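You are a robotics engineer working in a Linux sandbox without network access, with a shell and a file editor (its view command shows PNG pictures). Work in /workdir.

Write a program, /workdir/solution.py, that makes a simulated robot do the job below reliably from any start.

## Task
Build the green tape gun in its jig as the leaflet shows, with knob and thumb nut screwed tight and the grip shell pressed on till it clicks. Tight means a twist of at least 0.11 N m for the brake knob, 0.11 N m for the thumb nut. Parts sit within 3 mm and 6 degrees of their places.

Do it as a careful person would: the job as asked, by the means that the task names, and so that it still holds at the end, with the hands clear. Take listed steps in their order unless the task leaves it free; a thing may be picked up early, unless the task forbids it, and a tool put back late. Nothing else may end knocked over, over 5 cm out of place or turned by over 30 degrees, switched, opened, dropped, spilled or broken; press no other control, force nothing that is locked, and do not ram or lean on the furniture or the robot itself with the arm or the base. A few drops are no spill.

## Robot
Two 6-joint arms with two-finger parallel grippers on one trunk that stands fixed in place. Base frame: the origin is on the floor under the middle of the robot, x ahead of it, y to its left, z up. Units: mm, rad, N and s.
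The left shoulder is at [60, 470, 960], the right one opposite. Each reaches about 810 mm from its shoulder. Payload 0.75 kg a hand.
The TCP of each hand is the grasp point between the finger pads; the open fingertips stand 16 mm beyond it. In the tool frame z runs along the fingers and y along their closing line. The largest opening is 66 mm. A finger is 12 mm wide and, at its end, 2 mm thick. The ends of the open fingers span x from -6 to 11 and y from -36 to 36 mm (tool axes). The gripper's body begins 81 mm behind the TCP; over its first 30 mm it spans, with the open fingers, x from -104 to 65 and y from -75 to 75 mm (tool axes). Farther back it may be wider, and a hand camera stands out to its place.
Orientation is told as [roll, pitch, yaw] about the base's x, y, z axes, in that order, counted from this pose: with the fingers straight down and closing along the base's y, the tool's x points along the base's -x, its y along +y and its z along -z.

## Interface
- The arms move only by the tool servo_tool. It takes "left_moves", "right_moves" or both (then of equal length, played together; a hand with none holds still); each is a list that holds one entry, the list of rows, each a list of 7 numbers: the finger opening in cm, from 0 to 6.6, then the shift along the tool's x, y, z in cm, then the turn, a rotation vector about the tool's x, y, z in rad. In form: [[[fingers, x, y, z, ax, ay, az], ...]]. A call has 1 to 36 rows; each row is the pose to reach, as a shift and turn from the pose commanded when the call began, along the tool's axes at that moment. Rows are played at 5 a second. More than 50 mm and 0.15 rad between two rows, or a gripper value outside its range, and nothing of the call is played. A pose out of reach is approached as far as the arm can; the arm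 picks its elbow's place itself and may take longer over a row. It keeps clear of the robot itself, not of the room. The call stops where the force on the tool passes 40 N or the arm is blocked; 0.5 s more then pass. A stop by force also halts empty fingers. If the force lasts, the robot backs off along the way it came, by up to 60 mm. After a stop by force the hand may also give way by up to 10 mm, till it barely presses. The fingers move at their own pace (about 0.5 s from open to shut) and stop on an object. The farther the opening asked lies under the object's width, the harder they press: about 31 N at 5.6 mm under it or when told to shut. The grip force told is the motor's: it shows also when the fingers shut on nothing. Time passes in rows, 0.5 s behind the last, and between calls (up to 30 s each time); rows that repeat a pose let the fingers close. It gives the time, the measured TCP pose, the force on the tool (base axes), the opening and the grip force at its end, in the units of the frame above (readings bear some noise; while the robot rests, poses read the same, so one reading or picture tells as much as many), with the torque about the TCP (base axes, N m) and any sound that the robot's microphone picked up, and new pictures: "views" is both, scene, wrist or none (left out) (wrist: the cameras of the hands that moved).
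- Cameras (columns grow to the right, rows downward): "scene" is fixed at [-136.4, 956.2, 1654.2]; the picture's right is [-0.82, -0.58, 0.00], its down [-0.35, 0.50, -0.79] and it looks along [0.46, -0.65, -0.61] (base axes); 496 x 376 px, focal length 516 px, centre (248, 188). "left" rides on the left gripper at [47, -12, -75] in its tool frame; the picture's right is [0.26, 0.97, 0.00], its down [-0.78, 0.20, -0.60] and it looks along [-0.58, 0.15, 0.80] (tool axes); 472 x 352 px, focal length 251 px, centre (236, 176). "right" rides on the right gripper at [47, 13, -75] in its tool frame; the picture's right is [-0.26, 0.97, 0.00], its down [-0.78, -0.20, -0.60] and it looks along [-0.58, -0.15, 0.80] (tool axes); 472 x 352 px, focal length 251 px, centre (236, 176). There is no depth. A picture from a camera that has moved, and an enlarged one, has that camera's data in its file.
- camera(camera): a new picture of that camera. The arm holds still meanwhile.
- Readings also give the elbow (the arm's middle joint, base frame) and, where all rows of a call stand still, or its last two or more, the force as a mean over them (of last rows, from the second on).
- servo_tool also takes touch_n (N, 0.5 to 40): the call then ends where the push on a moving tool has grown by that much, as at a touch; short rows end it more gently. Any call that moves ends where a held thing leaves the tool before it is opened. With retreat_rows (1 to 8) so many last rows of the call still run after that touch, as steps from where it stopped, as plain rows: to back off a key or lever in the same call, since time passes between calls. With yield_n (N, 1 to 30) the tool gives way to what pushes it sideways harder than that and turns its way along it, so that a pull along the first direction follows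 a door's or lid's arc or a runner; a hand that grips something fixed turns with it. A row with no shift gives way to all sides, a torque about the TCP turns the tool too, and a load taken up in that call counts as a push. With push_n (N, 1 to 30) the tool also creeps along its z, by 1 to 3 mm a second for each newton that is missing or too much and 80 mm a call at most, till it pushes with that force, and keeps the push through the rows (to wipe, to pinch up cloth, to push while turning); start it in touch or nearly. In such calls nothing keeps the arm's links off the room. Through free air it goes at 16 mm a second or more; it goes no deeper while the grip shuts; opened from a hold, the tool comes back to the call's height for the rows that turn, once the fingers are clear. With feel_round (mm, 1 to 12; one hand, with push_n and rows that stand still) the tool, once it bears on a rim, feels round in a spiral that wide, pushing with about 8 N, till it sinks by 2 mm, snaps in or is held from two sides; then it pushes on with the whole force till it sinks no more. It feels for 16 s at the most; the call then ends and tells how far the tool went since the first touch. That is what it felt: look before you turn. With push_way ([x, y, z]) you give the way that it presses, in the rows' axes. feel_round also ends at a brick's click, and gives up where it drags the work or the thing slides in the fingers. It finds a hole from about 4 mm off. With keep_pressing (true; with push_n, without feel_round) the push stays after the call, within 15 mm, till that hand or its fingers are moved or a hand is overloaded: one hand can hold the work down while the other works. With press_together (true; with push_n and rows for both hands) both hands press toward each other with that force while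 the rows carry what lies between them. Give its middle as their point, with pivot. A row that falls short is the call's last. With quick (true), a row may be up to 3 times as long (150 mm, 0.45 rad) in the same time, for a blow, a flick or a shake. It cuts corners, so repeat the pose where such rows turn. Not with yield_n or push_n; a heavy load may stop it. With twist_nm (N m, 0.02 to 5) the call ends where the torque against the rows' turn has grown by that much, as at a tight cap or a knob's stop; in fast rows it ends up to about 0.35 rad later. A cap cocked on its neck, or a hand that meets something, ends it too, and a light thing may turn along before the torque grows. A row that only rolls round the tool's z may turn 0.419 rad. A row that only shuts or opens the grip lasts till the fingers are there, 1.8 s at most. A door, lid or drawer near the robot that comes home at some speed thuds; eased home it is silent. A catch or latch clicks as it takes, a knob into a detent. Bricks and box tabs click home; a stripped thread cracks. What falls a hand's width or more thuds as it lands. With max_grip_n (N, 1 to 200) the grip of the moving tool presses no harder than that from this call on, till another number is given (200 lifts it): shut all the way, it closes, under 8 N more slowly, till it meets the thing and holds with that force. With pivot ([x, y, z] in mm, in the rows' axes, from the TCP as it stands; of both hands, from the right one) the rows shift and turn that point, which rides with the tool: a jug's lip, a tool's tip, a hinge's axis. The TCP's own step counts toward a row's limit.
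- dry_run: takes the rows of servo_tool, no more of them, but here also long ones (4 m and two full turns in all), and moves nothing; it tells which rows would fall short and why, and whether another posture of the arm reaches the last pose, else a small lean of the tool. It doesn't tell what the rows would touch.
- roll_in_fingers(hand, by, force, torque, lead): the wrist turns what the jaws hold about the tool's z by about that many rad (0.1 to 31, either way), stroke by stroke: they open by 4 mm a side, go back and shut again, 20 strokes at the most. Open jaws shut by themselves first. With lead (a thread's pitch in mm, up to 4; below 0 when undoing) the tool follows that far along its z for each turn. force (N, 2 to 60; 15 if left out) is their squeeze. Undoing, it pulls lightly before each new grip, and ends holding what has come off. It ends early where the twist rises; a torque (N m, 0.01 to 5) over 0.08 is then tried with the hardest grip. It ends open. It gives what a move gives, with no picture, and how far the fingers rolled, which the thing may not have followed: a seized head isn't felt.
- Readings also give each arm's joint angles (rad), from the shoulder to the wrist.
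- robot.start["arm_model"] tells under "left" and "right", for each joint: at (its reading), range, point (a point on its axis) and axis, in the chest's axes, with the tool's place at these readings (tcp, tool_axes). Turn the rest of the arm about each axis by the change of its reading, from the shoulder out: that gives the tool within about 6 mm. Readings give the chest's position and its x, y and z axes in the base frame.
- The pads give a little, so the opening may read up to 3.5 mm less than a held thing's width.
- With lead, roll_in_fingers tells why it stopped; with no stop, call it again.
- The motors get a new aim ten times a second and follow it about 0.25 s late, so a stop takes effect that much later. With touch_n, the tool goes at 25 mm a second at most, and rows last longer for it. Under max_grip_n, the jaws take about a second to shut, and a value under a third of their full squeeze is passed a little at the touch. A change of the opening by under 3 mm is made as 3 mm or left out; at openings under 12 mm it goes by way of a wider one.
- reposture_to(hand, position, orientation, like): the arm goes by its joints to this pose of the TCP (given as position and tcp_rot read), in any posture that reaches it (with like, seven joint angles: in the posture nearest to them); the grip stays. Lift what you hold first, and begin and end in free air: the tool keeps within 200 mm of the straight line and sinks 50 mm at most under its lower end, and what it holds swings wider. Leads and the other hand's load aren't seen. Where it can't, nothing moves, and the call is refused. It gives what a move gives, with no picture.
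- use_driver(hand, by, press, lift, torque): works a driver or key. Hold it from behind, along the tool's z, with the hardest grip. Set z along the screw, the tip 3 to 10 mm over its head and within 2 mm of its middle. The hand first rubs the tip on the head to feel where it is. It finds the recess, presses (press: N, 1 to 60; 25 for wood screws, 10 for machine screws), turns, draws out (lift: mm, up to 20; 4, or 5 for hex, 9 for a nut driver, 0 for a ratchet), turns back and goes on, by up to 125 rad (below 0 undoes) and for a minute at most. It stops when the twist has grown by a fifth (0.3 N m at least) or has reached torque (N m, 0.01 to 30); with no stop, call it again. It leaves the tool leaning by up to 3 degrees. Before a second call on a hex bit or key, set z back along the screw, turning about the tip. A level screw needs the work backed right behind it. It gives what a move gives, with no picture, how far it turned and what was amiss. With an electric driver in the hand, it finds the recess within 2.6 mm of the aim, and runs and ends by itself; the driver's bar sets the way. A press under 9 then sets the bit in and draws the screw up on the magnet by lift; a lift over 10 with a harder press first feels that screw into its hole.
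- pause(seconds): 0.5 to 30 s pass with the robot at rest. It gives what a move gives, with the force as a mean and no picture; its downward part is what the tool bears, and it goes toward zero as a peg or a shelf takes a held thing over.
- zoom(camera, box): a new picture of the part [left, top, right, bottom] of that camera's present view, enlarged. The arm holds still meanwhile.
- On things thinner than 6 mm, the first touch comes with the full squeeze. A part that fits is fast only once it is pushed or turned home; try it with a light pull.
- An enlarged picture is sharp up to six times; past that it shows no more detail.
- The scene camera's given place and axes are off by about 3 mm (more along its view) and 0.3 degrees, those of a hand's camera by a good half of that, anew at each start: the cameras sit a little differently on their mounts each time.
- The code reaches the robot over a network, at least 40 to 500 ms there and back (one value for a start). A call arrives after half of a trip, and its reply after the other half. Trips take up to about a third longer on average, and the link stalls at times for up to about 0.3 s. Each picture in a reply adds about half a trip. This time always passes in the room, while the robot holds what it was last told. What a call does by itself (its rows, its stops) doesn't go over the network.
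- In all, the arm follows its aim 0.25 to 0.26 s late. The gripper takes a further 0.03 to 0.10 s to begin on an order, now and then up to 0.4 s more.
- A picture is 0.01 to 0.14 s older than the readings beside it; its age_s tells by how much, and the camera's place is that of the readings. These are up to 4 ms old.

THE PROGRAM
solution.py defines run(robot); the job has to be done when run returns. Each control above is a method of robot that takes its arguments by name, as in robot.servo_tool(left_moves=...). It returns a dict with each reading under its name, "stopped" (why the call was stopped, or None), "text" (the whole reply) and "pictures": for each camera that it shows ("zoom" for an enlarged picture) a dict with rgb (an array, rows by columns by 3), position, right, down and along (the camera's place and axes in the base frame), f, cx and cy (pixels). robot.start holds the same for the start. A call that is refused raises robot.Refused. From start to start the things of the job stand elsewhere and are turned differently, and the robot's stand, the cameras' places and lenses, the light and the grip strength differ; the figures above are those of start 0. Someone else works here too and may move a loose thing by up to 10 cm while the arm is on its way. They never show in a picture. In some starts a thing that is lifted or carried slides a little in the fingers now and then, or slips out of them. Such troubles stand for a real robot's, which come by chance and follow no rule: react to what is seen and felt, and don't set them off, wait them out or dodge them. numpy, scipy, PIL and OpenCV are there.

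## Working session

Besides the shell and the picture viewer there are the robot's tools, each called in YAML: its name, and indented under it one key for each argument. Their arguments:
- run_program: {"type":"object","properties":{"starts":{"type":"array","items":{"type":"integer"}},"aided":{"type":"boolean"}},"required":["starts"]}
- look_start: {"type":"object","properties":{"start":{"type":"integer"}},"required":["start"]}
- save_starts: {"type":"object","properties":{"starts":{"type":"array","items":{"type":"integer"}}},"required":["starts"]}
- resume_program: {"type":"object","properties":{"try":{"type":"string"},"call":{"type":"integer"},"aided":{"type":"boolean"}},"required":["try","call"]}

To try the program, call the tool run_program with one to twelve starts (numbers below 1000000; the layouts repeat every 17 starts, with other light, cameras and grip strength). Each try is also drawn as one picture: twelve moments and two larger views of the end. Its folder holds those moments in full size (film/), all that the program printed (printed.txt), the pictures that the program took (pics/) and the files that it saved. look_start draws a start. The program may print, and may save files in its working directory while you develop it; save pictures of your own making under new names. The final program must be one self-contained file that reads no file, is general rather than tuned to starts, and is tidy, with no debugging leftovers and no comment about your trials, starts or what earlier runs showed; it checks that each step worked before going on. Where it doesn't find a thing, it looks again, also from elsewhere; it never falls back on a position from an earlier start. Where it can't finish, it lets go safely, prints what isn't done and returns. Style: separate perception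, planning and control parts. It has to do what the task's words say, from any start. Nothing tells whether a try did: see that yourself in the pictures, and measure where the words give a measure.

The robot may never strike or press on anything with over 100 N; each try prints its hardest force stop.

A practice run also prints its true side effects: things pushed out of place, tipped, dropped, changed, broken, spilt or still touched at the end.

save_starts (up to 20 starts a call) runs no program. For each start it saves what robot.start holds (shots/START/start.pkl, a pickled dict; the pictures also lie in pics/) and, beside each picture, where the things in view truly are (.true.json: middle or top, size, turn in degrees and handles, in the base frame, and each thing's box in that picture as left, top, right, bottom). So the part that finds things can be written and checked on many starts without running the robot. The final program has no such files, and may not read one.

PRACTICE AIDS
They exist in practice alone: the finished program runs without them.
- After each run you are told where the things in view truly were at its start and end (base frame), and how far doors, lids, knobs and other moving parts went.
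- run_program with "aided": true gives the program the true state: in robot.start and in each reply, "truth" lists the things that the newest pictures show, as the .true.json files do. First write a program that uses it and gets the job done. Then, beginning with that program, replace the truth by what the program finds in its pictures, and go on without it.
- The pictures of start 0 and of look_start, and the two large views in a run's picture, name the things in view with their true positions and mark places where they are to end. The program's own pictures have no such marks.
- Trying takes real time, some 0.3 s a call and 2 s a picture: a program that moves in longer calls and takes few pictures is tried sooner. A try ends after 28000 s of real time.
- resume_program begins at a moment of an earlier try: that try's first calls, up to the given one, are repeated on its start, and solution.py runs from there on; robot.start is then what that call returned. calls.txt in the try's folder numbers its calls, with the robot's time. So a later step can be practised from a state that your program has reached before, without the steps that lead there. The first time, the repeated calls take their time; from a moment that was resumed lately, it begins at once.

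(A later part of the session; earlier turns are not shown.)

```bash
cd /workdir && cat src/30_fit.py
```

```text
# ======================================================================
# Perception: fitting models to the edges in pictures
# ======================================================================


def certainty(mm, degrees):
    """An information matrix from standard deviations along the work's axes."""
    spread = np.r_[np.broadcast_to(mm, 3), np.radians(np.broadcast_to(degrees, 3))]
    return np.diag(1.0 / spread ** 2)


# Shades of each colour against the board's wood: brightness, red over green and
# green over blue, then their spreads (hundredths of a natural logarithm).
SHADES = {
    "wood": [(-75, 0, 4, 47, 3, 8), (-20, 0, 1, 25, 3, 4), (0, 0, 0, 12, 2, 3)],
    "table": [(-114, -27, -42, 23, 4, 3), (-56, -21, -38, 23, 3, 3), (-106, -14, -29, 60, 5, 7)],
    "green": [(-96, -83, 32, 30, 25, 9), (-45, -92, 23, 15, 10, 5), (-20, -55, 12, 25, 18, 9)],
    "red": [(-118, 89, -2, 29, 17, 9), (-117, 68, 14, 18, 12, 5), (-46, 82, -9, 20, 19, 8)],
    "yellow": [(-55, 8, 110, 35, 3, 16), (-19, 7, 90, 17, 3, 18), (10, 4, 40, 20, 3, 15)],
    "brass": [(-90, 10, 51, 52, 6, 20), (-33, 9, 62, 33, 3, 8), (38, -2, 0, 16, 4, 24)],
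    "black": [(-202, -6, -25, 17, 4, 5), (-150, -2, -5, 40, 4, 10), (-99, -13, -25, 49, 3, 3)],
    "rubber": [(-144, -1, 1, 25, 3, 7), (-102, -8, -16, 39, 5, 6), (-65, -12, -25, 21, 2, 3)],
    "white": [(-41, -2, -2, 25, 3, 6), (-2, -6, -13, 15, 2, 3), (21, -9, -19, 18, 2, 4)],
    "felt": [(-65, -9, -11, 25, 3, 4), (3, -8, -15, 22, 4, 5), (21, -10, -16, 9, 2, 2)],
}
TINT_AXES = np.array([[1, 1, 1], [3, -3, 0], [0, 3, -3]], np.float32) / 3
TINT_LOW, TINT_STEP, TINT_COUNT = np.float32([-260, -140, -60]), np.float32([10, 2, 2]), (34, 141, 106)


def colour_tables():
    """For every tint, the log odds of each colour against the board and the table."""
    axes = [low + step * np.arange(count) for low, step, count in zip(TINT_LOW, TINT_STEP, TINT_COUNT)]
    density = {name: 0.0 for name in SHADES}
    for name, shades in SHADES.items():
        for shade in shades:
            bells = [np.exp(-0.5 * ((axis - mean) / spread) ** 2) / spread
                     for axis, mean, spread in zip(axes, shade[:3], shade[3:])]
            density[name] += np.einsum("i,j,k->ijk", *bells).ravel()
    ground = 0.4 * (density["wood"] + density["table"]) + 0.02 * sum(density.values())
    return {name: np.float32(np.clip(np.log((density[name] + 1e-6) / (ground + 3e-6)), -2, 2)) for name in SHADES}


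COLOUR_ODDS = colour_tables()


class Placed:
    """A camera or a body: its pose, and what was believed of it beforehand."""

    def __init__(self, pose, prior=None, mesh=None, name=""):
        self.pose = pose.copy()
        self.expected = pose.copy()
        self.prior = prior
        self.mesh = mesh
        self.name = name
        self.spread = None


class Shot:
    """One picture, with the camera it was taken by."""

    def __init__(self, picture, camera):
        self.height, self.width = picture["rgb"].shape[:2]
        self.f = picture["f"]
        self.middle = np.array([picture["cx"], picture["cy"]]) - 0.5
        self.camera = camera
        self.log = np.log(picture["rgb"].astype(np.float32) + 18.0)
        self.free = np.ones((self.height, self.width), np.uint8)
        self.blockers = []
        self.fields = {}
        self.wood = None

    def cover(self, solids):
        """Leave out the pixels behind solids given in the camera's frame."""
        for solid in solids:
            for band in zip(solid.rings, solid.rings[1:]):
                outline = cv2.convexHull(np.round(self.project(np.concatenate(band))).astype(np.int32))
                cv2.fillConvexPoly(self.free, outline, 0)
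        size = 2 * int(1.5 + self.f / 200) + 1
        self.free = cv2.erode(self.free, np.ones((size, size), np.uint8))

    def project(self, points):
        """Pixels of points given in the camera's frame."""
        return self.f * points[..., :2] / np.maximum(points[..., 2:], 1.0) + self.middle

    def pixels(self, points):
        """Pixels of points given in the work's frame."""
        return self.project(apply(inverse(self.camera.pose), points))

    def rays(self, pixels):
        pixels = np.asarray(pixels, float)
        return np.concatenate([(pixels - self.middle) / self.f, np.ones(pixels.shape[:-1] + (1,))], -1)

    def inside(self, pixels, margin=3):
        bounded = np.clip(pixels, margin, np.array([self.width, self.height]) - 1 - margin)
        whole = np.round(bounded).astype(int)
        return (bounded == pixels).all(-1) & (self.free[whole[..., 1], whole[..., 0]] > 0)

    def edge_field(self, blur):
        """How surely an edge runs through each pixel, with its direction doubled."""
        if blur not in self.fields:
            smooth = cv2.GaussianBlur(self.log, (0, 0), 0.9)
            gx, gy = cv2.Sobel(smooth, -1, 1, 0) / 8, cv2.Sobel(smooth, -1, 0, 1) / 8
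            xx, yy, xy = (gx * gx).sum(2), (gy * gy).sum(2), (gx * gy).sum(2)
            field = np.dstack([xx - yy, 2 * xy]) * (self.free / (xx + yy + 0.002))[..., None]
            self.fields[blur] = cv2.GaussianBlur(field, (0, 0), blur)
        return self.fields[blur]

    def wood_tint(self, where=True):
        """The tint of the wood in this picture, or None if little of it shows."""
        tints = cv2.blur(self.log, (3, 3)) @ TINT_AXES.T
        woody = (np.abs(tints - [5.0, 0.05, 0.25]) < [0.6, 0.09, 0.11]).all(2) & (self.free > 0) & where
        return np.percentile(tints[woody], [60, 50, 50], axis=0).diagonal() if woody.sum() > 1500 else None

    def tints(self):
        if "tints" not in self.fields:
            self.fields["tints"] = cv2.GaussianBlur(self.log, (0, 0), 0.8) @ TINT_AXES.T - np.float32(self.wood)
        return self.fields["tints"]

    def colour_odds(self, colour):
        """For each pixel, the log odds of that colour against the background."""
        if colour not in self.fields:
            cells = np.round((100 * self.tints() - TINT_LOW) / TINT_STEP).astype(int)
            cells = np.ravel_multi_index(np.moveaxis(cells, -1, 0), TINT_COUNT, mode="clip")
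            self.fields[colour] = COLOUR_ODDS[colour][cells] * self.free
        return self.fields[colour]

    def sweep(self, image, points, centres):
        """The image's values at the points, shifted by each of the centres (camera's frame)."""
        x, y, z = np.float32(centres).T[:, :, None] + np.float32(points).T[:, None]
        z = np.float32(self.f) / z
        return cv2.remap(image, x * z + np.float32(self.middle[0]), y * z + np.float32(self.middle[1]), cv2.INTER_LINEAR)

    def edge_normals(self, points, tangents):
        """Pixels and doubled normals of edge points given in the camera's frame."""
        pixels = self.project(points)
        dx, dy = np.moveaxis(unit(self.project(points + 0.1 * tangents) - pixels), -1, 0)
        return pixels, np.stack([dy * dy - dx * dx, -2 * dx * dy], -1)

    def relative(self, body):
        return inverse(self.camera.pose) @ body.pose

    def sample(self, image, pixels, border=cv2.BORDER_CONSTANT):
        places = pixels.reshape(len(pixels), -1, 2).astype(np.float32)
        values = cv2.remap(image, places, None, cv2.INTER_LINEAR, borderMode=border)
        return values.reshape(pixels.shape[:-1] + image.shape[2:])


def cast(shot, rays, bodies):
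    """Depth, body and colour of the first surface along each ray."""
    depth = np.full(len(rays), np.inf)
    owner = np.full(len(rays), -1)
    colour = np.zeros(len(rays), int)
    directions = unit(rays)
    for number, body in enumerate(bodies):
        pose, mesh = shot.relative(body), body.mesh
        centre = apply(pose, mesh.centre)
        near = np.flatnonzero(centre @ centre - np.maximum(directions @ centre, 0) ** 2 < mesh.radius ** 2)
        if not len(near):
            continue
        a, b, c = apply(pose, mesh.corners)[mesh.triangles].transpose(1, 0, 2)
        walls = np.array([np.cross(b, a), np.cross(c, b), np.cross(a, c)])
        volume = (walls[0] * c).sum(1)
        facing = np.flatnonzero(volume > 0)
        walls = walls[:, facing]
        some = rays[near].astype(np.float32)
        hit = some @ walls[0].T.astype(np.float32) >= 0
        hit &= some @ walls[1].T.astype(np.float32) >= 0
        hit &= some @ walls[2].T.astype(np.float32) >= 0
        ray, face = np.nonzero(hit)
        reach = volume[facing][face] / np.maximum((rays[near][ray] * walls.sum(0)[face]).sum(1), 1e-9)
        order = np.argsort(-reach)
        ray, face, reach = near[ray[order]], facing[face[order]], reach[order]
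        nearer = reach < depth[ray]
        ray = ray[nearer]
        depth[ray], owner[ray], colour[ray] = reach[nearer], number, mesh.colours[face[nearer]]
    return depth, owner, colour


def visible_edges(shot, body, others, spacing=5.0, limit=450):
    """Indices of the body's edge points that show in the shot, and their spacing in pixels."""
    pose, mesh = shot.relative(body), body.mesh
    ids = mesh.edges_facing(inverse(pose)[:3, 3])
    points = apply(pose, mesh.points[ids])
    pixels = shot.project(points)
    keep = shot.inside(pixels) & (points[:, 2] > 20)
    ids, points, pixels = ids[keep], points[keep], pixels[keep]
    while True:
        cells = (pixels // spacing).astype(int) @ [1, 1000]
        kept = np.unique(cells, return_index=True)[1]
        if len(kept) <= 2 * limit:
            break
        spacing *= 1.3
    ids, points = ids[kept], points[kept]
    depth = cast(shot, points / points[:, 2:], [body] + shot.blockers + [b for b in others if b is not body])[0]
    return ids[depth > points[:, 2] - 1.2], spacing


class Trace:
    """The picture's edges found beside a body's projected edge points."""

    PEAKS = 4

    def __init__(self, shot, body, others, reach, limit=450):
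        self.shot, self.body = shot, body
        self.ids, self.spacing = visible_edges(shot, body, others, limit=limit)
        self.points = body.mesh.points[self.ids]
        self.support = np.zeros(len(self.ids))
        if not len(self.ids):
            return
        pose = shot.relative(body)
        self.pixels = shot.project(apply(pose, self.points))
        along = unit(shot.project(apply(pose, self.points + 0.1 * body.mesh.tangents[self.ids])) - self.pixels)
        self.across = along[:, ::-1] * [1, -1]
        steps = np.arange(-int(reach) - 3, int(reach) + 4)
        line = self.pixels[:, None] + steps[:, None] * self.across[:, None]
        band = line[:, :, None] + np.array([-2.0, -1.0, 0.0, 1.0, 2.0])[:, None] * along[:, None, None]
        profile = shot.sample(shot.log, band, cv2.BORDER_REPLICATE).mean(2)
        slope = gaussian_filter1d(profile, 1.0, axis=1, order=1)
        grey = slope.mean(2)
        strength = np.sqrt(grey ** 2 + 2.0 * ((slope - grey[..., None]) ** 2).sum(2))
        left, mid, right = strength[:, :-2], strength[:, 1:-1], strength[:, 2:]
        peak = (mid > left) & (mid >= right) & shot.inside(line[:, 1:-1], 1)
        offset = steps[1:-1] + 0.5 * (left - right) / np.minimum(left - 2 * mid + right, -1e-9)
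        weight = peak * mid ** 2 / (mid ** 2 + 0.035 ** 2)
        rank = np.argsort(-weight * np.exp(-0.5 * (steps[1:-1] / reach) ** 2), axis=1)[:, :self.PEAKS]
        self.weights = np.take_along_axis(weight, rank, 1)
        self.offsets = np.clip(np.take_along_axis(offset, rank, 1), -reach - 3, reach + 3)
        self.equations(1.0)

    def equations(self, blur):
        """Weighted residuals (pixels) and their gradients by the body's place."""
        shot = self.shot
        world = apply(self.body.pose, self.points)
        local = apply(inverse(shot.camera.pose), world)
        moved = ((shot.project(local) - self.pixels) * self.across).sum(1)
        misses = self.offsets - moved[:, None]
        odds = self.weights * np.exp(-0.5 * (misses / blur) ** 2)
        total = odds.sum(1)
        self.support = total / (total + 0.15)
        residual = (odds * misses).sum(1) / (total + 1e-12)
        depth = np.maximum(local[:, 2:], 1.0)
        slope = np.c_[self.across, -(self.across * local[:, :2]).sum(1, keepdims=True) / depth] * shot.f / depth
        return world, slope @ shot.camera.pose[:3, :3].T, residual, self.support


def adjust(traces, blurs):
    """Move every camera and body that has a prior so that the edges agree."""
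    traces = [t for t in traces if len(t.ids)]
    free = list({id(n): n for t in traces for n in (t.body, t.shot.camera) if n.prior is not None}.values())
    slots = {id(n): slice(6 * i, 6 * i + 6) for i, n in enumerate(free)}
    for blur in blurs:
        normal, pull = np.zeros((6 * len(free),) * 2), np.zeros(6 * len(free))
        for node in free:
            normal[slots[id(node)], slots[id(node)]] = node.prior
            pull[slots[id(node)]] = node.prior @ difference(node.expected, node.pose)
        for trace in traces:
            world, slope, residual, weight = trace.equations(blur)
            rows = np.zeros((len(world), len(pull)))
            for node, sign in ((trace.body, 1), (trace.shot.camera, -1)):
                if id(node) in slots:
                    rows[:, slots[id(node)]] = sign * np.c_[slope, np.cross(world - node.pose[:3, 3], slope)]
            weighted = rows * (weight / (2.0 + blur ** 2))[:, None]
            normal += weighted.T @ rows
            pull += weighted.T @ residual
        if not free:
            return
        step = np.linalg.solve(normal, pull)
        for node in free:
            node.pose = nudged(node.pose, step[slots[id(node)]])
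    for node in free:
        node.spread = np.linalg.inv(normal)[slots[id(node)], slots[id(node)]]


def fit(shots, bodies, others=(), reach=10.0, limit=450):
    """Fit from coarse to fine; returns the last traces."""
    everything = list(bodies) + [b for b in others if b not in bodies]
    while True:
        traces = [Trace(s, b, everything, reach, limit) for s in shots for b in bodies]
        last = reach <= 3.0
        adjust(traces, np.geomspace(reach / 2, 0.8 if last else reach / 4.5, 5))
        if last:
            return traces
        reach = max(reach / 2, 3.0)


def swing_camera(shot, bodies, degrees):
    """Turn a roughly known camera to where most of the bodies' edges match."""
    points, tangents = [], []
    for body in bodies:
        ids, pose = visible_edges(shot, body, bodies, limit=200)[0], shot.relative(body)
        points.append(apply(pose, body.mesh.points[ids]))
        tangents.append(body.mesh.tangents[ids] @ pose[:3, :3].T)
    points, tangents = np.concatenate(points), np.concatenate(tangents)
    if len(points) < 20:
        return
    middle = unit(unit(points).mean(0))
    across = unit(np.cross([0, 1, 0], middle))
    axes = np.array([across, np.cross(middle, across), middle])
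    for span, step, blur in ((degrees, 0.8, 2.5), (0.8, 0.27, 1.0)):
        steps = np.arange(-span, span + 0.01, step)
        turns = Rotation.from_rotvec(grid(steps, steps, steps[::2]) @ axes, degrees=True).as_matrix()
        turns = turns.astype(np.float32)
        normals = shot.edge_normals(points, tangents)[1]
        pixels = shot.project(points.astype(np.float32) @ turns.transpose(0, 2, 1))
        turn = turns[(shot.sample(shot.edge_field(blur), pixels) * normals).sum((1, 2)).argmax()]
        points, tangents = points @ turn.T, tangents @ turn.T
        shot.camera.pose = shot.camera.pose @ rigid(rotation(-rotation_vector(turn)))
```

```bash
cd /workdir && cat src/35_search.py
```

```text
# ======================================================================
# Perception: finding the board and the parts
# ======================================================================

TABLE_TOP = -BOARD[2]
PLAN_STEP = 4.0
PLAN_X, PLAN_Y = np.arange(-300, 400, PLAN_STEP), np.arange(-600, 600, PLAN_STEP)
ALIKE = [("green",), ("red",), ("yellow", "brass", "paper"), ("black", "rubber"), ("white", "felt", "paper", "card")]


def thinned(indices, count):
    return indices[np.linspace(0, len(indices) - 1, min(count, len(indices))).astype(int)]


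def plan_view(shot, image, z, xs=PLAN_X, ys=PLAN_Y):
    """The image laid out on a level plane; what the shot does not see is zero."""
    view = inverse(shot.camera.pose)
    rows, columns = apply(view, grid(xs, [0], [z])), np.outer(ys, view[:3, 1])
    ahead = rows[:, 2:] + columns[:, 2] > 20
    values = shot.sweep(image, columns, rows)
    values[~ahead] = 0
    return values


def plan_cells(points):
    """Columns and rows of points in a plan view, as OpenCV wants them."""
    return np.round((points[..., 1::-1] - [PLAN_Y[0], PLAN_X[0]]) / PLAN_STEP).astype(np.int32)


def plan_vote(shots, images, z):
    """The mean of the images over the shots that see each cell, shrunk where few do."""
    seen = sum(plan_view(shot, shot.free, z).astype(np.float32) for shot in shots)
    return sum(plan_view(shot, image, z) for shot, image in zip(shots, images)) / (seen + 1)


def disc(diameter):
    return cv2.getStructuringElement(cv2.MORPH_ELLIPSE, (2 * int(diameter / 2) + 1,) * 2)


def find_leaflet(shots):
    """The leaflet's stand as a wedge rising from its front edge; None if there is none."""
    bright = [np.float32((s.tints()[..., 0] > -0.75) & (np.abs(s.tints()[..., 2] + 0.18) < 0.1)) * s.free for s in shots]
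    paper = np.uint8(plan_vote(shots, bright, TABLE_TOP) > 0.3)
    paper[PLAN_X < BOARD[0] / 2] = 0
    paper = cv2.morphologyEx(cv2.morphologyEx(paper, cv2.MORPH_CLOSE, np.ones((1, 9))), cv2.MORPH_OPEN, np.ones((1, 21)))
    _, labels, stats, _ = cv2.connectedComponentsWithStats(paper)
    if len(stats) < 2 or stats[1:, cv2.CC_STAT_AREA].max() * PLAN_STEP ** 2 < 8000:
        return None
    paper = labels == 1 + stats[1:, cv2.CC_STAT_AREA].argmax()
    front = np.c_[PLAN_X[paper.argmax(0)] - PLAN_STEP / 2, PLAN_Y][paper.any(0)]
    near = front[:, 0] < np.median(front[:, 0]) + 25
    for tolerance in (20, 10, 8):
        line = np.polyfit(front[near, 1], front[near, 0], 1)
        near = np.abs(np.polyval(line, front[:, 1]) - front[:, 0]) < tolerance
    low, high = front[near, 1].min() - 3, front[near, 1].max() + 3
    section = np.array([[0, 0], [230, 0], [230, 290]])
    pose = rigid(rot_z(-np.degrees(np.arctan(line[0]))) @ rot_x(90), [np.polyval(line, high), high, TABLE_TOP])
    return Placed(pose, None, Mesh([prism(section, 0, high - low, "paper", False)]), "leaflet")


def find_clutter(shots, bodies):
    """Plan of other things that stand beside the board, known by their warm colours."""
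    images = []
    for shot in shots:
        tints = shot.tints()
        warm = np.float32((tints[..., 0] > -1.75) & ((tints[..., 2] > -0.06) | (tints[..., 1] > 0.1))) * shot.free
        for body in bodies:
            corners = apply(shot.relative(body), body.mesh.corners)
            if corners[:, 2].min() > 20:
                cv2.fillConvexPoly(warm, cv2.convexHull(np.int32(shot.project(corners))), 0)
        images.append(warm)
    clutter = np.uint8(np.maximum(plan_vote(shots, images, 0), plan_vote(shots, images, 20)) > 0.48)
    return cv2.morphologyEx(clutter, cv2.MORPH_OPEN, disc(5))


def find_board(shots):
    """The board's rough pose, from its wood and the frame's green handle; None if not seen."""
    step, half = 6.0, 66
    xs, ys = np.arange(-640, 640, step), np.arange(-760, 760, step)
    view = np.zeros((len(xs), len(ys), 2), np.float32)
    for shot in shots:
        view[..., 0] += plan_view(shot, np.sign(shot.colour_odds("wood")), 0, xs, ys)
        view[..., 1] += plan_view(shot, np.maximum(shot.colour_odds("green"), 0), HANDLE[2, 3], xs, ys)
    best = (0.0, None)
    for yaw in np.arange(0, 360, 3.0):
        pattern = np.zeros((2 * half + 1, 2 * half + 1, 2), np.float32)
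        for outline, weights in ((rectangle(BOARD[0] + 50, BOARD[1] + 50), (-1, 0)), (rectangle(*BOARD[:2]), (1, 0)),
                                 (frame_solids()[0].rings[0, :, :2], (-2, 0)),
                                 (apply(HANDLE, level(rectangle(130, 50), 0))[:, :2], (0, 3))):
            corners = outline @ rot_z(yaw)[:2, :2].T / step + half
            cv2.fillPoly(pattern, [np.round(corners[:, ::-1]).astype(np.int32)], weights)
        scores = cv2.matchTemplate(view, pattern, cv2.TM_CCORR)
        i, j = np.unravel_index(scores.argmax(), scores.shape)
        if scores[i, j] > best[0]:
            best = (scores[i, j], rigid(rot_z(yaw), [xs[i + half], ys[j + half], 0]))
    return best[1] if best[0] * step ** 2 > 0.3 * BOARD[0] * BOARD[1] else None


def edge_evidence(shot, mesh, turn, centres, blur=1.6):
    """Length of matching edges (mm) for the turned mesh with its centre at each place."""
    view = inverse(shot.camera.pose)
    centres, turn = apply(view, centres), view[:3, :3] @ turn
    middle = centres.mean(0)
    facing = mesh.edges_facing(mesh.centre - middle @ turn)
    ids = thinned(facing, 100)
    points = (mesh.points[ids] - mesh.centre) @ turn.T
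    normals = shot.edge_normals(points + middle, mesh.tangents[ids] @ turn.T)[1]
    values = shot.sweep(shot.edge_field(blur), points, centres)
    return values.reshape(len(centres), -1) @ np.float32(normals).ravel() * len(facing) * mesh.spacing / len(ids)


def colour_evidence(shot, part, turn, centres):
    """Area of matching colour, over the part's radius so that it weighs like edges do."""
    view = inverse(shot.camera.pose)
    centres, turn = apply(view, centres), view[:3, :3] @ turn
    shares = -part.patch_normals @ (unit(centres.mean(0)) @ turn)
    facing = np.flatnonzero(shares > 0.1)
    if not len(facing):
        return np.zeros(len(centres))
    ids = thinned(facing, 60)
    odds = shot.sweep(shot.colour_odds(part.colour), (part.patches[ids] - part.mesh.centre) @ turn.T, centres)
    return odds @ shares[ids] * part.patch_area * len(facing) / len(ids) / part.mesh.radius


def resting_turns(part):
    """Rotations in which a part may lie: on any face, level or propped up."""
    if part.round:
        ups = [rot_y(-tilt)[:, 2] for tilt in np.arange(0, 91 if len(part.twins) > 1 else 181, 15)]
    else:
        broad = np.eye(3)[np.ptp(part.mesh.corners, axis=0).argmin()]
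        ups = [rotation_between(UP, broad) @ rot_z(turn) @ rot_y(tilt) @ UP
               for tilt, step in ((16, 60), (31, 45)) for turn in range(0, 360, step)]
        for up in np.r_[np.eye(3), -np.eye(3)]:
            if not any(np.allclose(twin[:3, :3] @ up, other) for twin in part.twins for other in ups):
                ups.append(up)
    step = min(30.0, np.degrees(12.0 / part.mesh.radius))
    return [rot_z(yaw) @ rotation_between(up, UP) for up in ups
            for yaw in ([0] if part.round and abs(up[2]) > 0.99 else np.arange(0, 360, step))]


def best_views(shots, point, count):
    """Near shots that see the point, from directions as different as can be."""
    left = [s for s in shots if s.inside(s.pixels(point), 8) and apply(inverse(s.camera.pose), point)[2] > 40]
    chosen = []
    while left and len(chosen) < count:
        def worth(shot):
            sight = shot.camera.pose[:3, 3] - point
            apart = min([angle_between(sight, s.camera.pose[:3, 3] - point) for s in chosen] + [25])
            around = shot.inside(shot.pixels(point + level(circle(25, sides=8), 0))).mean()
            return (5 + apart) * around ** 2 * np.sqrt(shot.f) / np.linalg.norm(sight)
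        chosen.append(max(left, key=worth))
        left.remove(chosen[-1])
    return chosen


def likely_places(part, shots, others, count):
    """Places over the table where a patch of the part's colour and size shows best."""
    explained = np.zeros((len(PLAN_X), len(PLAN_Y)), np.uint8)
    alike = [COLOUR_NAMES.index(name) for group in ALIKE if part.colour in group for name in group]
    for other in others:
        faces = np.isin(other.mesh.colours, alike) | (other.name == "leaflet")
        for corners in plan_cells(apply(other.pose, other.mesh.corners))[other.mesh.triangles[faces]]:
            cv2.fillConvexPoly(explained, corners, 1)
    explained = cv2.dilate(explained, disc(3)) > 0
    images = [np.maximum(shot.colour_odds(part.colour), -0.5) for shot in shots]
    width = np.sort(np.ptp(part.mesh.corners, axis=0))[1] / PLAN_STEP
    heights = np.arange(TABLE_TOP + 7, part.height + 10, max(10.0, part.height / 4))
    layers = []
    for z in heights:
        odds = plan_vote(shots, images, z)
        around = cv2.GaussianBlur(np.maximum(odds, 0), (0, 0), 1.2 * part.mesh.radius / PLAN_STEP)
        layers.append(cv2.GaussianBlur(np.where(explained, np.minimum(odds, -0.2), odds), (0, 0), width / 3) - 1.3 * around)
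    odds, places = np.max(layers, 0), []
    odds[PLAN_X > 230] = odds[:, np.abs(PLAN_Y) > 530] = -1
    while len(places) < count and odds.max() > -0.05:
        i, j = np.unravel_index(odds.argmax(), odds.shape)
        places.append(np.array([PLAN_X[i], PLAN_Y[j], heights[np.argmax([layer[i, j] for layer in layers])]]))
        cv2.circle(odds, (int(j), int(i)), int((part.mesh.radius + 10) / PLAN_STEP), -1.0, -1)
    return places


def appraise(part, body, shots, others):
    """How much speaks for the part being there, and the share of its edges that are found."""
    traces = [Trace(shot, body, others, 3, 150) for shot in shots]
    total = 0.0
    for shot, trace in zip(shots, traces):
        if not len(trace.ids):
            continue
        scale = np.linalg.norm(shot.relative(body)[:3, 3]) / shot.f
        low, high = trace.pixels.min(0) - 6 / scale, trace.pixels.max(0) + 6 / scale
        pixels = grid(*np.linspace(low, high, 26).T)
        _, owner, colour = cast(shot, shot.rays(pixels), [body] + shot.blockers + list(others))
        odds = shot.sample(shot.colour_odds(part.colour), pixels)
        own = (owner == 0) & (colour == COLOUR_NAMES.index(part.colour))
        beside = (owner != 0) & (colour != COLOUR_NAMES.index(part.colour))
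        matching = odds[own].sum() - 0.4 * np.maximum(odds[beside], 0).sum()
        total += matching * np.prod(high - low) / len(pixels) * scale ** 2 / part.mesh.radius
        total += 3 * (trace.support - 0.55).sum() * trace.spacing * scale
    support = np.concatenate([trace.support for trace in traces])
    return total, support.mean() if len(support) > 8 else 0.0


def settle_on(part, body, shots, others, reach=6):
    """Fit a loose part; of two poses that match alike, the level one is kept."""
    fit(shots, [body], others, reach, 150)
    results = [(*appraise(part, body, shots, others), body)]
    face = np.abs(body.pose[2, :3]).argmax()
    lying = part.round and face != 2
    up = body.pose[:3, :3] @ (body.pose[2, :3] * [1, 1, 0] if lying else np.eye(3)[face] * body.pose[2, face])
    if angle_between(up, UP) < 20:
        centre = apply(body.pose, part.mesh.centre)
        turn = rotation_between(up, UP) @ body.pose[:3, :3]
        flat = Placed(rigid(turn, centre - turn @ part.mesh.centre), certainty(4, [0.2, 0.2, 10]), part.mesh, part.name)
        fit(shots, [flat], others, 4, 150)
        score, support = appraise(part, flat, shots, others)
        results.append((score + 0.03 * abs(score), support, flat))
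    score, support, body = max(results, key=lambda result: result[0])
    return score + 0.04 * abs(score) * body.pose[2, 2] * (len(part.twins) == 1), support, body


def rank_turns(part, shots, trials, blur):
    """For each (turn, centres), the best centre; sorted by evidence, level poses favoured."""
    ranked = []
    for turn, centres in trials:
        scores = sum(colour_evidence(shot, part, turn, centres) + blur * edge_evidence(shot, part.mesh, turn, centres, blur)
                     for shot in shots)
        ranked.append((scores.max() + 0.1 * abs(scores.max()) * is_level(turn), turn, centres[scores.argmax()]))
    return sorted(ranked, key=lambda entry: -entry[0])


def is_level(turn):
    return np.abs(turn[2]).max() > 0.99


def search_near(part, shots, place, others, span, turns):
    """The best pose for a part lying within span of the place: (score, support, body)."""
    mesh = part.mesh
    steps = np.linspace(-span, span, 2 * int(span / max(4.5, mesh.radius / 10)) + 1)
    floor = grid(place[0] + steps, place[1] + steps, [TABLE_TOP, 0])
    ranked = rank_turns(part, shots[:3], [(turn, floor - UP * ((mesh.corners - mesh.centre) @ turn[2]).min())
                                          for turn in turns], 3.0)
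    cube = grid(*[np.linspace(-1, 1, 5)] * 3) * [5, 5, 8]
    ranked = rank_turns(part, shots, [(turn, centre + cube) for _, turn, centre in ranked[:4 + len(turns) // 12]], 1.6)
    bodies = [Placed(rigid(turn, centre - turn @ mesh.centre), certainty(5, 10), mesh, part.name)
              for _, turn, centre in ranked[:2]]
    return max((settle_on(part, body, shots, others) for body in bodies), key=lambda entry: entry[0])


def search_fully(part, shots, place, others, span):
    """Like search_near, in every resting turn and either way up."""
    results = [search_near(part, shots, place, others, span, resting_turns(part))]
    centre = apply(results[0][2].pose, part.mesh.centre)
    if not is_level(results[0][2].pose[:3, :3]):
        results.append(search_near(part, shots, centre, others, 14, [t for t in resting_turns(part) if is_level(t)]))
    best = max(results, key=lambda entry: entry[0])
    results += [settle_on(part, body, shots, others, 4) for body in look_alikes(part, best[2])]
    return max(results, key=lambda entry: entry[0])


def look_alikes(part, body):
    """The same body end over end, where that makes a difference."""
    middle = rigid(None, part.mesh.centre)
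    turns = [] if len(part.twins) > 1 else [rot_x(180)] if part.round else [rot_x(180), rot_y(180), rot_z(180)]
    return [Placed(body.pose @ middle @ rigid(turn) @ inverse(middle), certainty(3, 8), part.mesh, part.name)
            for turn in turns]


def find_part(part, shots, others):
    """Look for a part all over the table; None if nothing matches well."""
    level_turns = [turn for turn in resting_turns(part) if is_level(turn)]
    span, glances = 8 + 0.3 * part.mesh.radius, []
    for place in likely_places(part, shots, others, 3 if part.mesh.radius > 45 else 6):
        views = best_views(shots, place, 4)
        if views:
            score, _, body = search_near(part, views, place, others, span, level_turns)
            glances.append((score / (len(views) + 0.7), place, views))
    glances.sort(key=lambda entry: -entry[0])
    results = []
    for glance, place, views in glances[:2]:
        if not results or glance > 0.6 * results[0][0]:
            score, support, body = search_fully(part, views, place, others, span)
            results.append((score / (len(views) + 0.7), support, body))
    results.sort(key=lambda entry: -entry[0])
    return results, [g[0] for g in glances]
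```

```bash
cd /workdir && cat solution.py dev/harness.py dev/data.py dev/c1.py dev/c2.py dev/c5.py build.py mont.py
```

```text
import sys; sys.path.insert(0,'/workdir/dev')
from sol import *
from harness import Logged
def view(side,target,heading,lean,distance,up=12,roll=0):
    R=tool_rotation(heading,lean,roll); m=CAMERA_MOUNTS[side]
    ray=R@m[:3,:3]@[0,-np.sin(np.radians(up)),np.cos(np.radians(up))]
    return rigid(R,np.array(target)-ray*distance-R@m[:3,3])
def run(robot):
    robot=Logged(robot); C=Calibration(robot.start); aim={}; rng=np.random.default_rng(int(robot.start['left_position'][0]*10))
    def jump(h,q):
        T=C.linkages[h].forward(q)
        robot.reposture_to(hand=h,position=T[:3,3].tolist(),orientation=Rotation.from_matrix(T[:3,:3]@TOOL_DOWN).as_euler('xyz').tolist(),like=np.insert(q,2,0).tolist()); aim[h]=q
    def go(h,q,g=6.6):
        L=C.linkages[h]; d,a=gap(L.forward(q),L.forward(aim[h])); n=int(max(d/28,a/5,np.abs(q-aim[h]).max()/.08))+1
        Q=aim[h]+(q-aim[h])*np.linspace(0,1,n+1)[1:,None]; M=inverse(L.forward(aim[h]))@L.forward(Q)
        robot.servo_tool(**{h+'_moves':[[[g,*(m[:3,3]/10).tolist(),*rotation_vector(m).tolist()] for m in M]]}); robot.log[-1].update(h=h,q0=aim[h],q1=q); aim[h]=q
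    park={h:C.linkages[h].solve(rigid(tool_rotation(0,0),[330,s*430,1020])) for h,s in(('left',1),('right',-1))}
    for h in SIDES: jump(h,park[h])
    robot.tag='park'; robot.camera(camera='scene')
    for h,s in(('left',1),('right',-1)):
        for i,(t,hd,l,d) in enumerate((((0,340),0,-8,330),((-10,300),50,0,330),((100,250),-30,10,330),((-120,200),-20,-20,330),((0,130),-15,0,400),((0,60),-55,0,330))):
            go(h,C.joints(h,view(h,[t[0],s*t[1],0],s*hd,l,d))); robot.tag=f's{i}'; robot.camera(camera=h)
        k=0
        while k<3:
            T=view(h,[rng.uniform(-50,50),rng.uniform(-30,80),30],s*rng.uniform(-80,0),rng.uniform(0,40),rng.uniform(230,300),up=5)
            q=C.joints(h,T)
            if C.linkages[h].room(q)<.1 or T[2,3]<160 or np.abs(q-aim[h]).max()>1.5: continue
            go(h,q,(6.6,4.5,3.)[k]); robot.tag=f'j{k}'; robot.camera(camera=h); k+=1
        go(h,(park[h]+aim[h])/2); go(h,park[h])
    robot.save()
"""development wrapper: logs every call"""
import pickle,time,numpy as np
class Logged:
    def __init__(s,robot):
        s._r=robot; s.start=robot.start; s.Refused=robot.Refused; s.log=[]; s.truth={}; s.last=robot.start; s.tag=None; s._note(robot.start)
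    def _note(s,r):
        for t in r.get('truth',[]) or []: s.truth[t['name']]=t
    def __getattr__(s,name):
        f=getattr(s._r,name)
        def g(**k):
            r=f(**k); s._note(r)
            if 'left_position' in r: s.last=r
            s.log.append(dict(name=name,k=k,r=r,tag=s.tag,state={a:b for a,b in s.last.items() if a not in('pictures','truth','text','arm_model')}))
            return r
        return g
    def save(s,f='log.pkl',**more): pickle.dump(dict(start=s.start,log=s.log,truth=s.truth,**more),open(f,'wb'))
from sol import *
import pickle,glob,time,sys
from PIL import Image
sys.path.insert(0,'/workdir')
from mont import mont
np.set_printoptions(precision=2,suppress=True,linewidth=200)
NAMES={'washer':'felt washer','hub':'tape hub','roll':'red tape roll','knob':'brake knob','guide':'guide roller','rubber':'rubber roller','wiper':'tape wiper','cheek':'cheek plate','nut':'thumb nut','shell':'grip shell'}
RUNS=sorted(glob.glob('/workdir/runs/00[89]*'))
def reading(L,st,h): return L.solve(rigid(Rotation.from_euler('xyz',st[h+'_tcp_rot']).as_matrix()@TOOL_DOWN,st[h+'_position']))
def load(run):
    d=pickle.load(open(run+'/log.pkl','rb')); d['pics']=[]; last={}
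    for e in d['log']:
        if 'h' in e: last[e['h']]=np.sign(e['q1']-e['q0'])
        for n,p in e['r'].get('pictures',{}).items(): d['pics'].append(dict(p,cam=e['k'].get('camera',n),tag=e['tag'],state=e['state'],sense=last.get(e['k'].get('camera'))))
    f=d['truth']['tape gun frame']['centre']; d['board']=np.array([round(f[0]-9,-0),f[1]+11,754.])
    return d
def overlay(shot,bodies,others=(),scale=1,g=.8):
    im=cv2.resize((255*(np.clip(np.exp(shot.log)-18,0,255)/255)**g).astype('uint8'),None,fx=scale,fy=scale,interpolation=cv2.INTER_CUBIC)
    for b in bodies:
        ids=visible_edges(shot,b,list(bodies)+list(others),spacing=3,limit=3000)[0]
        for p in shot.project(apply(shot.relative(b),b.mesh.points[ids])):
            x,y=np.round((p+.5)*scale-.5).astype(int); w=2 if scale>1.5 else 1; im[y:y+w,x:x+w]=(255,0,255)
    return Image.fromarray(im)

def pose_error(part,a,b):
    out=[]
    for t in part.twins:
        c=b@t; d=np.linalg.norm(apply(a,part.mesh.centre)-apply(c,part.mesh.centre))
        out.append((angle_between(a[:3,2],c[:3,2]) if part.round else gap(a,c)[1],d))
    return min(out)[::-1]
def shots(P):
    S=[]
    for p in P:
        s=Shot(p,Placed(p['pose'])); s.cover([x.moved(inverse(p['mount'])) for x in finger_solids(p['state'][p['cam']+'_grip_width'])]); S.append(s)
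    for h in SIDES:
        w=np.median([t for t in (s.wood_tint() for s,p in zip(S,P) if p['cam']==h) if t is not None],0)
        for s,p in zip(S,P):
            if p['cam']==h: s.wood=w
    return S
from data import *
out={}
for run in RUNS:
    d=load(run); t0=time.time(); C=Calibration(d['start']); C.anchor(rigid(None,d['board']))
    B=[Placed(np.eye(4),None,BOARD_MESH),Placed(np.eye(4),None,FRAME_MESH)]; rec=[]
    P=[p for p in d['pics'] if p['cam']!='scene']; P.sort(key=lambda p:['s5','s4','j0','j1','j2','s3','s2','s1','s0'].index(p['tag']))
    for h in SIDES:
        m=C.mounts[h]; S=[(Shot(p,m),Placed(np.eye(4),None,Mesh(finger_solids(p['state'][h+'_grip_width'])))) for p in P if p['cam']==h]
        for reach in (8,4,3): T=[Trace(s,b,[],reach) for s,b in S]; adjust(T,np.geomspace(reach/2,.8,5))
        rec.append(f"{difference(m.pose,m.expected)*[1,1,1,57,57,57]} {np.concatenate([t.support for t in T]).mean():.2f}")
    sup=[];err=[]
    for p in P:
        h=p['cam']; q=reading(C.linkages[h],p['state'],h); cam=C.camera(h,q); s=Shot(p,cam); s.cover([x.moved(inverse(C.mounts[h].pose)) for x in finger_solids(p['state'][h+'_grip_width'])])
        sd=np.degrees(np.sqrt(np.trace(np.linalg.inv(cam.prior)[3:,3:])))
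        if sd>1: swing_camera(s,B,min(7,2.5*sd))
        T=fit([s],B,reach=8); su=np.concatenate([t.support for t in T]); sup.append(su.mean() if len(su) else 0); err.append(gap(cam.pose,cam.expected))
        if len(su)>40 and su.mean()>.5: C.learn(h,q,cam)
        p['pose']=cam.pose; p['spread']=cam.spread; p['q']=q; p['mount']=C.mounts[h].pose
    print(run[-11:],f'{time.time()-t0:.1f}s',*rec); print('   sup',np.array(sup).min().round(2),'pred err mm',np.array(err)[:,0].round(0),'deg',np.array(err)[6:,1].max().round(2))
    out[run]=(P,d['truth'],d['board'],d['start'])
pickle.dump(out,open('survey.pkl','wb'))
from data import *
D=pickle.load(open('survey.pkl','rb')); out={}; ims=[]
B=[Placed(np.eye(4),None,BOARD_MESH),Placed(np.eye(4),None,FRAME_MESH)]
def shots(P):
    S=[]
    for p in P:
        s=Shot(p,Placed(p['pose'])); s.cover([x.moved(inverse(p['mount'])) for x in finger_solids(p['state'][p['cam']+'_grip_width'])]); S.append(s)
    return S
if __name__=='__main__':
  for run,(P,tr,board,st) in D.items():
    S=shots(P); res={}; t0=time.time(); line=''
    for n,m in PART_MESHES.items():
        t=tr[NAMES[n]]; c=np.array(t['centre'])-board
        V=[s for s in S if s.inside(s.pixels(c),12)]; V.sort(key=lambda s:np.linalg.norm(s.camera.pose[:3,3]-c)); V=V[:5]
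        R=resting_turns(m,n not in('wiper','cheek','shell')); tilt=np.degrees(np.arccos(np.clip(R[:,2,2],-1,1)))
        R=R[(np.abs(tilt-t['tilt'])<14)|((np.abs(180-tilt-t['tilt'])<14)&(n=='wiper'))]
        pl=c+grid(*[[-2,0,2]]*3); E=sum(edge_evidence(s,m,R,pl) for s in V); best=[]
        for i in np.argsort(-E.max(1))[:3]:
            b=Placed(rigid(R[i],pl[E[i].argmax()]-R[i]@m.centre),certainty(4,10),m,n); T=fit(V,[b],B,reach=6,limit=150); best.append((np.concatenate([x.support for x in T]).mean(),b))
        su,b=max(best,key=lambda x:x[0]); res[n]=b.pose
        line+=f" {n}:{len(V)},{su:.2f},{np.linalg.norm(apply(b.pose,m.centre)-c):.0f},{angle_between(b.pose[:3,2],UP)-t['tilt']:.0f}"
    print(run[-2:],f'{time.time()-t0:.0f}s',line); out[run]=res
  pickle.dump(out,open('labels.pkl','wb'))
from data import *
D=pickle.load(open('survey.pkl','rb')); Lb=pickle.load(open('labels.pkl','rb'))
for run,(P,tr,board,st) in list(D.items())[int(sys.argv[1])::2]:
    S=shots([p for p in P if p['tag']!='j2']); t0=time.time(); line=''
    B=[Placed(np.eye(4),None,BOARD_MESH,'board'),Placed(np.eye(4),None,FRAME_MESH),find_leaflet(S)]
    for n in ('roll','hub','shell','cheek','wiper','rubber','knob','washer','nut','guide'):
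        R,G=find_part(PARTS[n],S,B)
        if not R: line+=f' {n}:NONE'; continue
        d,a=pose_error(PARTS[n],R[0][2].pose,Lb[run][n]); B.append(R[0][2])
        line+=f" {n}:{R[0][0]:.0f}/{G[1] if len(G)>1 else 0:.0f},{R[0][1]:.2f}"+(f' **{d:.0f}mm,{a:.0f}°**' if d>4 or a>8 else '')
    print(run[-2:],f'{time.time()-t0:.0f}s',line,flush=True)
    cl=find_clutter(S,B); im=np.clip(np.exp(plan_vote(S,[(s.log-np.linalg.solve(TINT_AXES,s.wood).astype('f4'))[...,1]*s.free for s in S],-7))*170-18,0,255).astype('uint8'); im=np.dstack([im]*3); im[cl>0,0]=255
    cv2.polylines(im,[cv2.convexHull(plan_cells(apply(B[2].pose,B[2].mesh.corners)))],True,(0,255,0)); Image.fromarray(im[::-1,::-1]).save(f'../tmp/cl{run[-2:]}.png')
import glob,sys
def code(): return ''.join(open(f).read().rstrip()+'\n\n\n' for f in sorted(glob.glob('/workdir/src/*.py'))).rstrip()+'\n'
if __name__=='__main__':
    open(sys.argv[1] if len(sys.argv)>1 else '/workdir/dev/sol.py','w').write(code())
import sys
from PIL import Image, ImageDraw
def mont(files, out, cols=2, scale=1.0, label=True):
    ims=[Image.open(f).convert('RGB') if isinstance(f,str) else f for f in files]
    w=max(i.width for i in ims); h=max(i.height for i in ims)
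    w=int(w*scale); h=int(h*scale)
    rows=(len(ims)+cols-1)//cols
    M=Image.new('RGB',(w*cols,h*rows))
    for k,i in enumerate(ims):
        i=i.resize((int(i.width*scale),int(i.height*scale)),Image.LANCZOS)
        if label and isinstance(files[k],str):
            ImageDraw.Draw(i).text((3,3),'/'.join(files[k].split('/')[-3::2])[-34:],fill=(255,255,0))
        M.paste(i,((k%cols)*w,(k//cols)*h))
    M.save(out)
if __name__=='__main__':
    mont(sys.argv[4:],sys.argv[1],int(sys.argv[2]),float(sys.argv[3]))
```

View /workdir/start0/pics/000_scene.png

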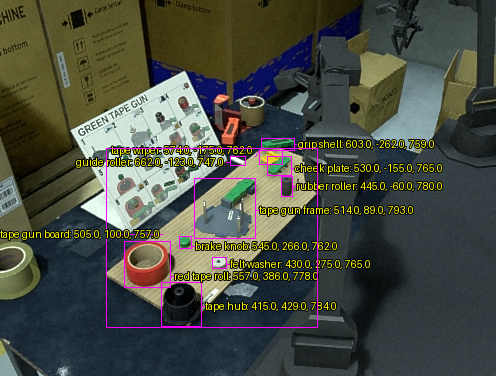

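```bash
cd /workdir && ls runs runs/00[1-7]*/ | head -80; ls tmp | head -100; cat shots/0/pics/*scene.true.json | head -60
```

```text
runs:
002_start0
003_start0
004_start1
004_start8
005_start1
006_start9
007_start9
008_start17
008_start18
008_start19
009_start20
009_start21
009_start22
009_start23
009_start24
009_start26
009_start27
009_start29
009_start31
009_start32
009_start33

runs/002_start0/:
calls.txt
film
film.png
pics
printed.txt
solution.py

runs/003_start0/:
calls.txt
film
film.png
log.pkl
pics
printed.txt
solution.py

runs/004_start1/:
calls.txt
film
film.png
log.pkl
pics
printed.txt
solution.py

runs/004_start8/:
calls.txt
film
film.png
log.pkl
pics
printed.txt
solution.py

runs/005_start1/:
calls.txt
film
film.png
log.pkl
pics
printed.txt
solution.py

runs/006_start9/:
calls.txt
film
film.png
pics
printed.txt
solution.py

runs/007_start9/:
calls.txt
film
film.png
log.pkl
a.png
b.png
cl17.png
cl18.png
cl19.png
cl20.png
cl21.png
cl22.png
cl23.png
cl24.png
cl26.png
cl27.png
cl29.png
cl31.png
cl32.png
cl33.png
m.png
o0
o1
{"time_s": 0.0, "things": [{"name": "felt washer", "centre": [430.0, 275.0, 765.0], "size": [34.0, 34.0, 4.0], "yaw": -90.0, "tilt": 0, "foot_top_z": [763.0, 767.0], "box": [212, 257, 226, 268]}, {"name": "tape hub", "centre": [415.0, 429.0, 784.0], "size": [88.0, 88.0, 61.0], "yaw": 94.0, "tilt": 0, "foot_top_z": [754.0, 815.0], "box": [161, 282, 201, 326]}, {"name": "red tape roll", "centre": [557.0, 386.0, 778.0], "size": [102.0, 102.0, 48.0], "yaw": -114.0, "tilt": 0, "foot_top_z": [754.0, 802.0], "box": [124, 241, 170, 287]}, {"name": "rubber roller", "centre": [445.0, -60.0, 780.0], "size": [30.0, 30.0, 52.0], "yaw": -90.0, "tilt": 0, "foot_top_z": [754.0, 805.0], "box": [281, 176, 292, 196]}, {"name": "guide roller", "centre": [662.0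, -123.0, 747.0], "size": [14.0, 14.0, 52.0], "yaw": -94.0, "tilt": 90, "foot_top_z": [739.0, 755.0], "box": [230, 156, 245, 165]}, {"name": "tape wiper", "centre": [574.0, -175.0, 762.0], "size": [51.0, 14.0, 52.0], "yaw": -103.0, "tilt": 88, "foot_top_z": [754.0, 770.0], "box": [259, 150, 282, 164]}, {"name": "cheek plate", "centre": [530.0, -155.0, 765.0], "size": [98.0, 28.0, 7.0], "yaw": -91.0, "tilt": 0, "foot_top_z": [762.0, 769.0], "box": [267, 156, 291, 175]}, {"name": "brake knob", "centre": [545.0, 266.0, 762.0], "size": [30.0, 30.0, 16.0], "yaw": -7.0, "tilt": 0, "foot_top_z": [754.0, 770.0], "box": [179, 236, 191, 248]}, {"name": "grip shell", "centre": [603.0, -262.0, 759.0], "size": [112.0, 33.0, 15.0], "yaw": -112.0, "tilt": 12, "foot_top_z": [740.0, 778.0], "box": [261, 138, 294, 150]}, {"name": "tape gun board", "centre": [505.0, 100.0, 757.0], "size": [700.0, 260.0, 35.0], "yaw": -90.0, "tilt": 0, "foot_top_z": [740.0, 775.0], "box": [106, 148, 317, 327]}, {"name": "tape gun frame", "centre": [514.0, 89.0, 793.0], "size": [236.0, 138.0, 78.0], "yaw": -90.0, "tilt": 0, "foot_top_z": [754.0, 832.0], "box": [194, 178, 255, 238]}]}
```

```bash
cd /workdir && ls runs/00[2-4]_*/pics | tr '\n' ' ' | cut -c1-2500; cat runs/003_start0/solution.py | head -50
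```

```text
runs/002_start0/pics: 000_left.json 000_left.png 000_right.json 000_right.png 000_scene.json 000_scene.png 001_zoom.json 001_zoom.png 002_zoom.json 002_zoom.png 003_zoom.json 003_zoom.png 004_zoom.json 004_zoom.png 005_zoom.json 005_zoom.png 006_zoom.json 006_zoom.png 007_zoom.json 007_zoom.png 008_zoom.json 008_zoom.png  runs/003_start0/pics: 000_left.json 000_left.png 000_right.json 000_right.png 000_scene.json 000_scene.png 008_left.json 008_left.png 009_zoom.json 009_zoom.png 017_left.json 017_left.png  runs/004_start1/pics: 000_left.json 000_left.png 000_right.json 000_right.png 000_scene.json 000_scene.png 002_left.json 002_left.png 004_right.json 004_right.png 005_scene.json 005_scene.png 008_left.json 008_left.png 009_zoom.json 009_zoom.png 013_left.json 013_left.png 014_zoom.json 014_zoom.png 017_left.json 017_left.png 018_zoom.json 018_zoom.png 022_left.json 022_left.png 023_zoom.json 023_zoom.png 026_left.json 026_left.png 027_zoom.json 027_zoom.png 031_left.json 031_left.png 032_zoom.json 032_zoom.png 036_left.json 036_left.png 037_zoom.json 037_zoom.png 040_left.json 040_left.png 041_zoom.json 041_zoom.png 045_left.json 045_left.png 046_zoom.json 046_zoom.png 049_left.json 049_left.png 050_zoom.json 050_zoom.png 054_left.json 054_left.png 055_zoom.json 055_zoom.png 058_left.json 058_left.png 059_zoom.json 059_zoom.png 063_left.json 063_left.png 064_zoom.json 064_zoom.png 067_left.json 067_left.png 068_zoom.json 068_zoom.png 072_left.json 072_left.png 073_zoom.json 073_zoom.png 076_left.json 076_left.png 077_zoom.json 077_zoom.png 081_left.json 081_left.png 082_zoom.json 082_zoom.png 087_right.json 087_right.png 088_zoom.json 088_zoom.png 091_right.json 091_right.png 092_zoom.json 092_zoom.png 096_right.json 096_right.png 097_zoom.json 097_zoom.png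 100_right.json 100_right.png 101_zoom.json 101_zoom.png 105_right.json 105_right.png 106_zoom.json 106_zoom.png 109_right.json 109_right.png 110_zoom.json 110_zoom.png 114_right.json 114_right.png 115_zoom.json 115_zoom.png 118_right.json 118_right.png 119_zoom.json 119_zoom.png 123_right.json 123_right.png 124_zoom.json 124_zoom.png 128_right.json 128_right.png 129_zoom.json 129_zoom.png 132_right.json 132_right.png 133_zoom.json 133_zoom.png 137_right.json 137_right.png 138_zoom.json 138_zoom.png 141_right.json 141_right.png 142_zoom.json 142_zoom.png 146_right.json 146_right.png 147_zoom.json 147_zoom.png 150_right.json 150_right.png 151_zoom.json 151_zoom.png 155_right.json 155_right.png 156_zoom
import numpy as np, pickle, time, os, sys
from scipy.spatial.transform import Rotation as Rot
R0=np.diag([-1.,1,-1])
def pose(r,h):
    T=np.eye(4); T[:3,:3]=Rot.from_euler('xyz',r[h+'_tcp_rot']).as_matrix()@R0; T[:3,3]=r[h+'_position']; return T
LOG=[]
def run(robot):
    print(os.getcwd(), os.path.exists('/workdir/mont.py'), os.cpu_count(), sys.version)
    st={'r':robot.start}
    def call(name,**k):
        t=time.time(); r=getattr(robot,name)(**k); r['wall']=time.time()-t
        LOG.append((name,k,r))
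        if 'left_position' in r: st['r']=r
        return r
    def rel(h,D,grip=6.6,step=35,extra=1,**k):
        t=D[:3,3]; w=Rot.from_matrix(D[:3,:3]).as_rotvec()
        n=int(max(1,np.ceil(np.linalg.norm(t)/step),np.ceil(np.linalg.norm(w)/0.13)))
        rows=[[grip,*(t*i/n/10),*(w*i/n)] for i in list(range(1,n+1))+[n]*extra]
        return call('servo_tool',**{h+'_moves':[[[float(x) for x in r] for r in rows]]},**k)
    def goto(h,T,n=1,**k):
        for i in range(n):
            r=rel(h,np.linalg.inv(pose(st['r'],h))@T,**k)
            E=pose(r,h)
            print('goto err',np.round(E[:3,3]-T[:3,3],1),np.round(np.degrees(Rot.from_matrix(E[:3,:3]@T[:3,:3].T).as_rotvec()),2),r['left_contact_force'],r['clock'],round(r['wall'],2),r['stopped'])
        return r
    def mk(p,az,tilt):
        T=np.eye(4); T[:3,:3]=Rot.from_euler('ZY',[az,-tilt],degrees=True).as_matrix()@R0; T[:3,3]=p; return T
    r=goto('left',mk([500,170,900],-35,0),6)
    print(r['text'])
    r=call('camera',camera='left'); print(r['wall'],r.keys())
    r=call('zoom',camera='left',box=[118,88,354,264]); print(r['wall'])
    goto('left',mk([540,160,880],-35,35),6)
    r=call('camera',camera='left')
    for ax in range(3):
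        for sgn in (1,-1):
            out=[]
            for i in range(10):
                P=pose(st['r'],'left'); d=np.zeros(3); d[ax]=sgn*1.0
                D=np.eye(4); D[:3,3]=P[:3,:3].T@d
                r=rel('left',D,extra=0)
                out.append(np.round(pose(r,'left')[:3,3]-P[:3,3],1).tolist())
            print(ax,sgn,out,r['left_contact_force'],r['wall'])
    for i in range(3):
        r=call('pause',seconds=2); print(r['left_position'],r['left_contact_force'],r['wall'])
    pickle.dump(LOG,open('log.pkl','wb'))
```

```bash
cd /workdir && python3 mont.py tmp/m.png 3 0.9 runs/004_start1/pics/009_zoom.png runs/004_start1/pics/014_zoom.png runs/004_start1/pics/018_zoom.png runs/004_start1/pics/023_zoom.png runs/004_start1/pics/036_left.png runs/004_start1/pics/041_zoom.png runs/004_start1/pics/087_right.png runs/004_start1/pics/101_zoom.png runs/004_start1/pics/119_zoom.png
```

```text
(no output)
```

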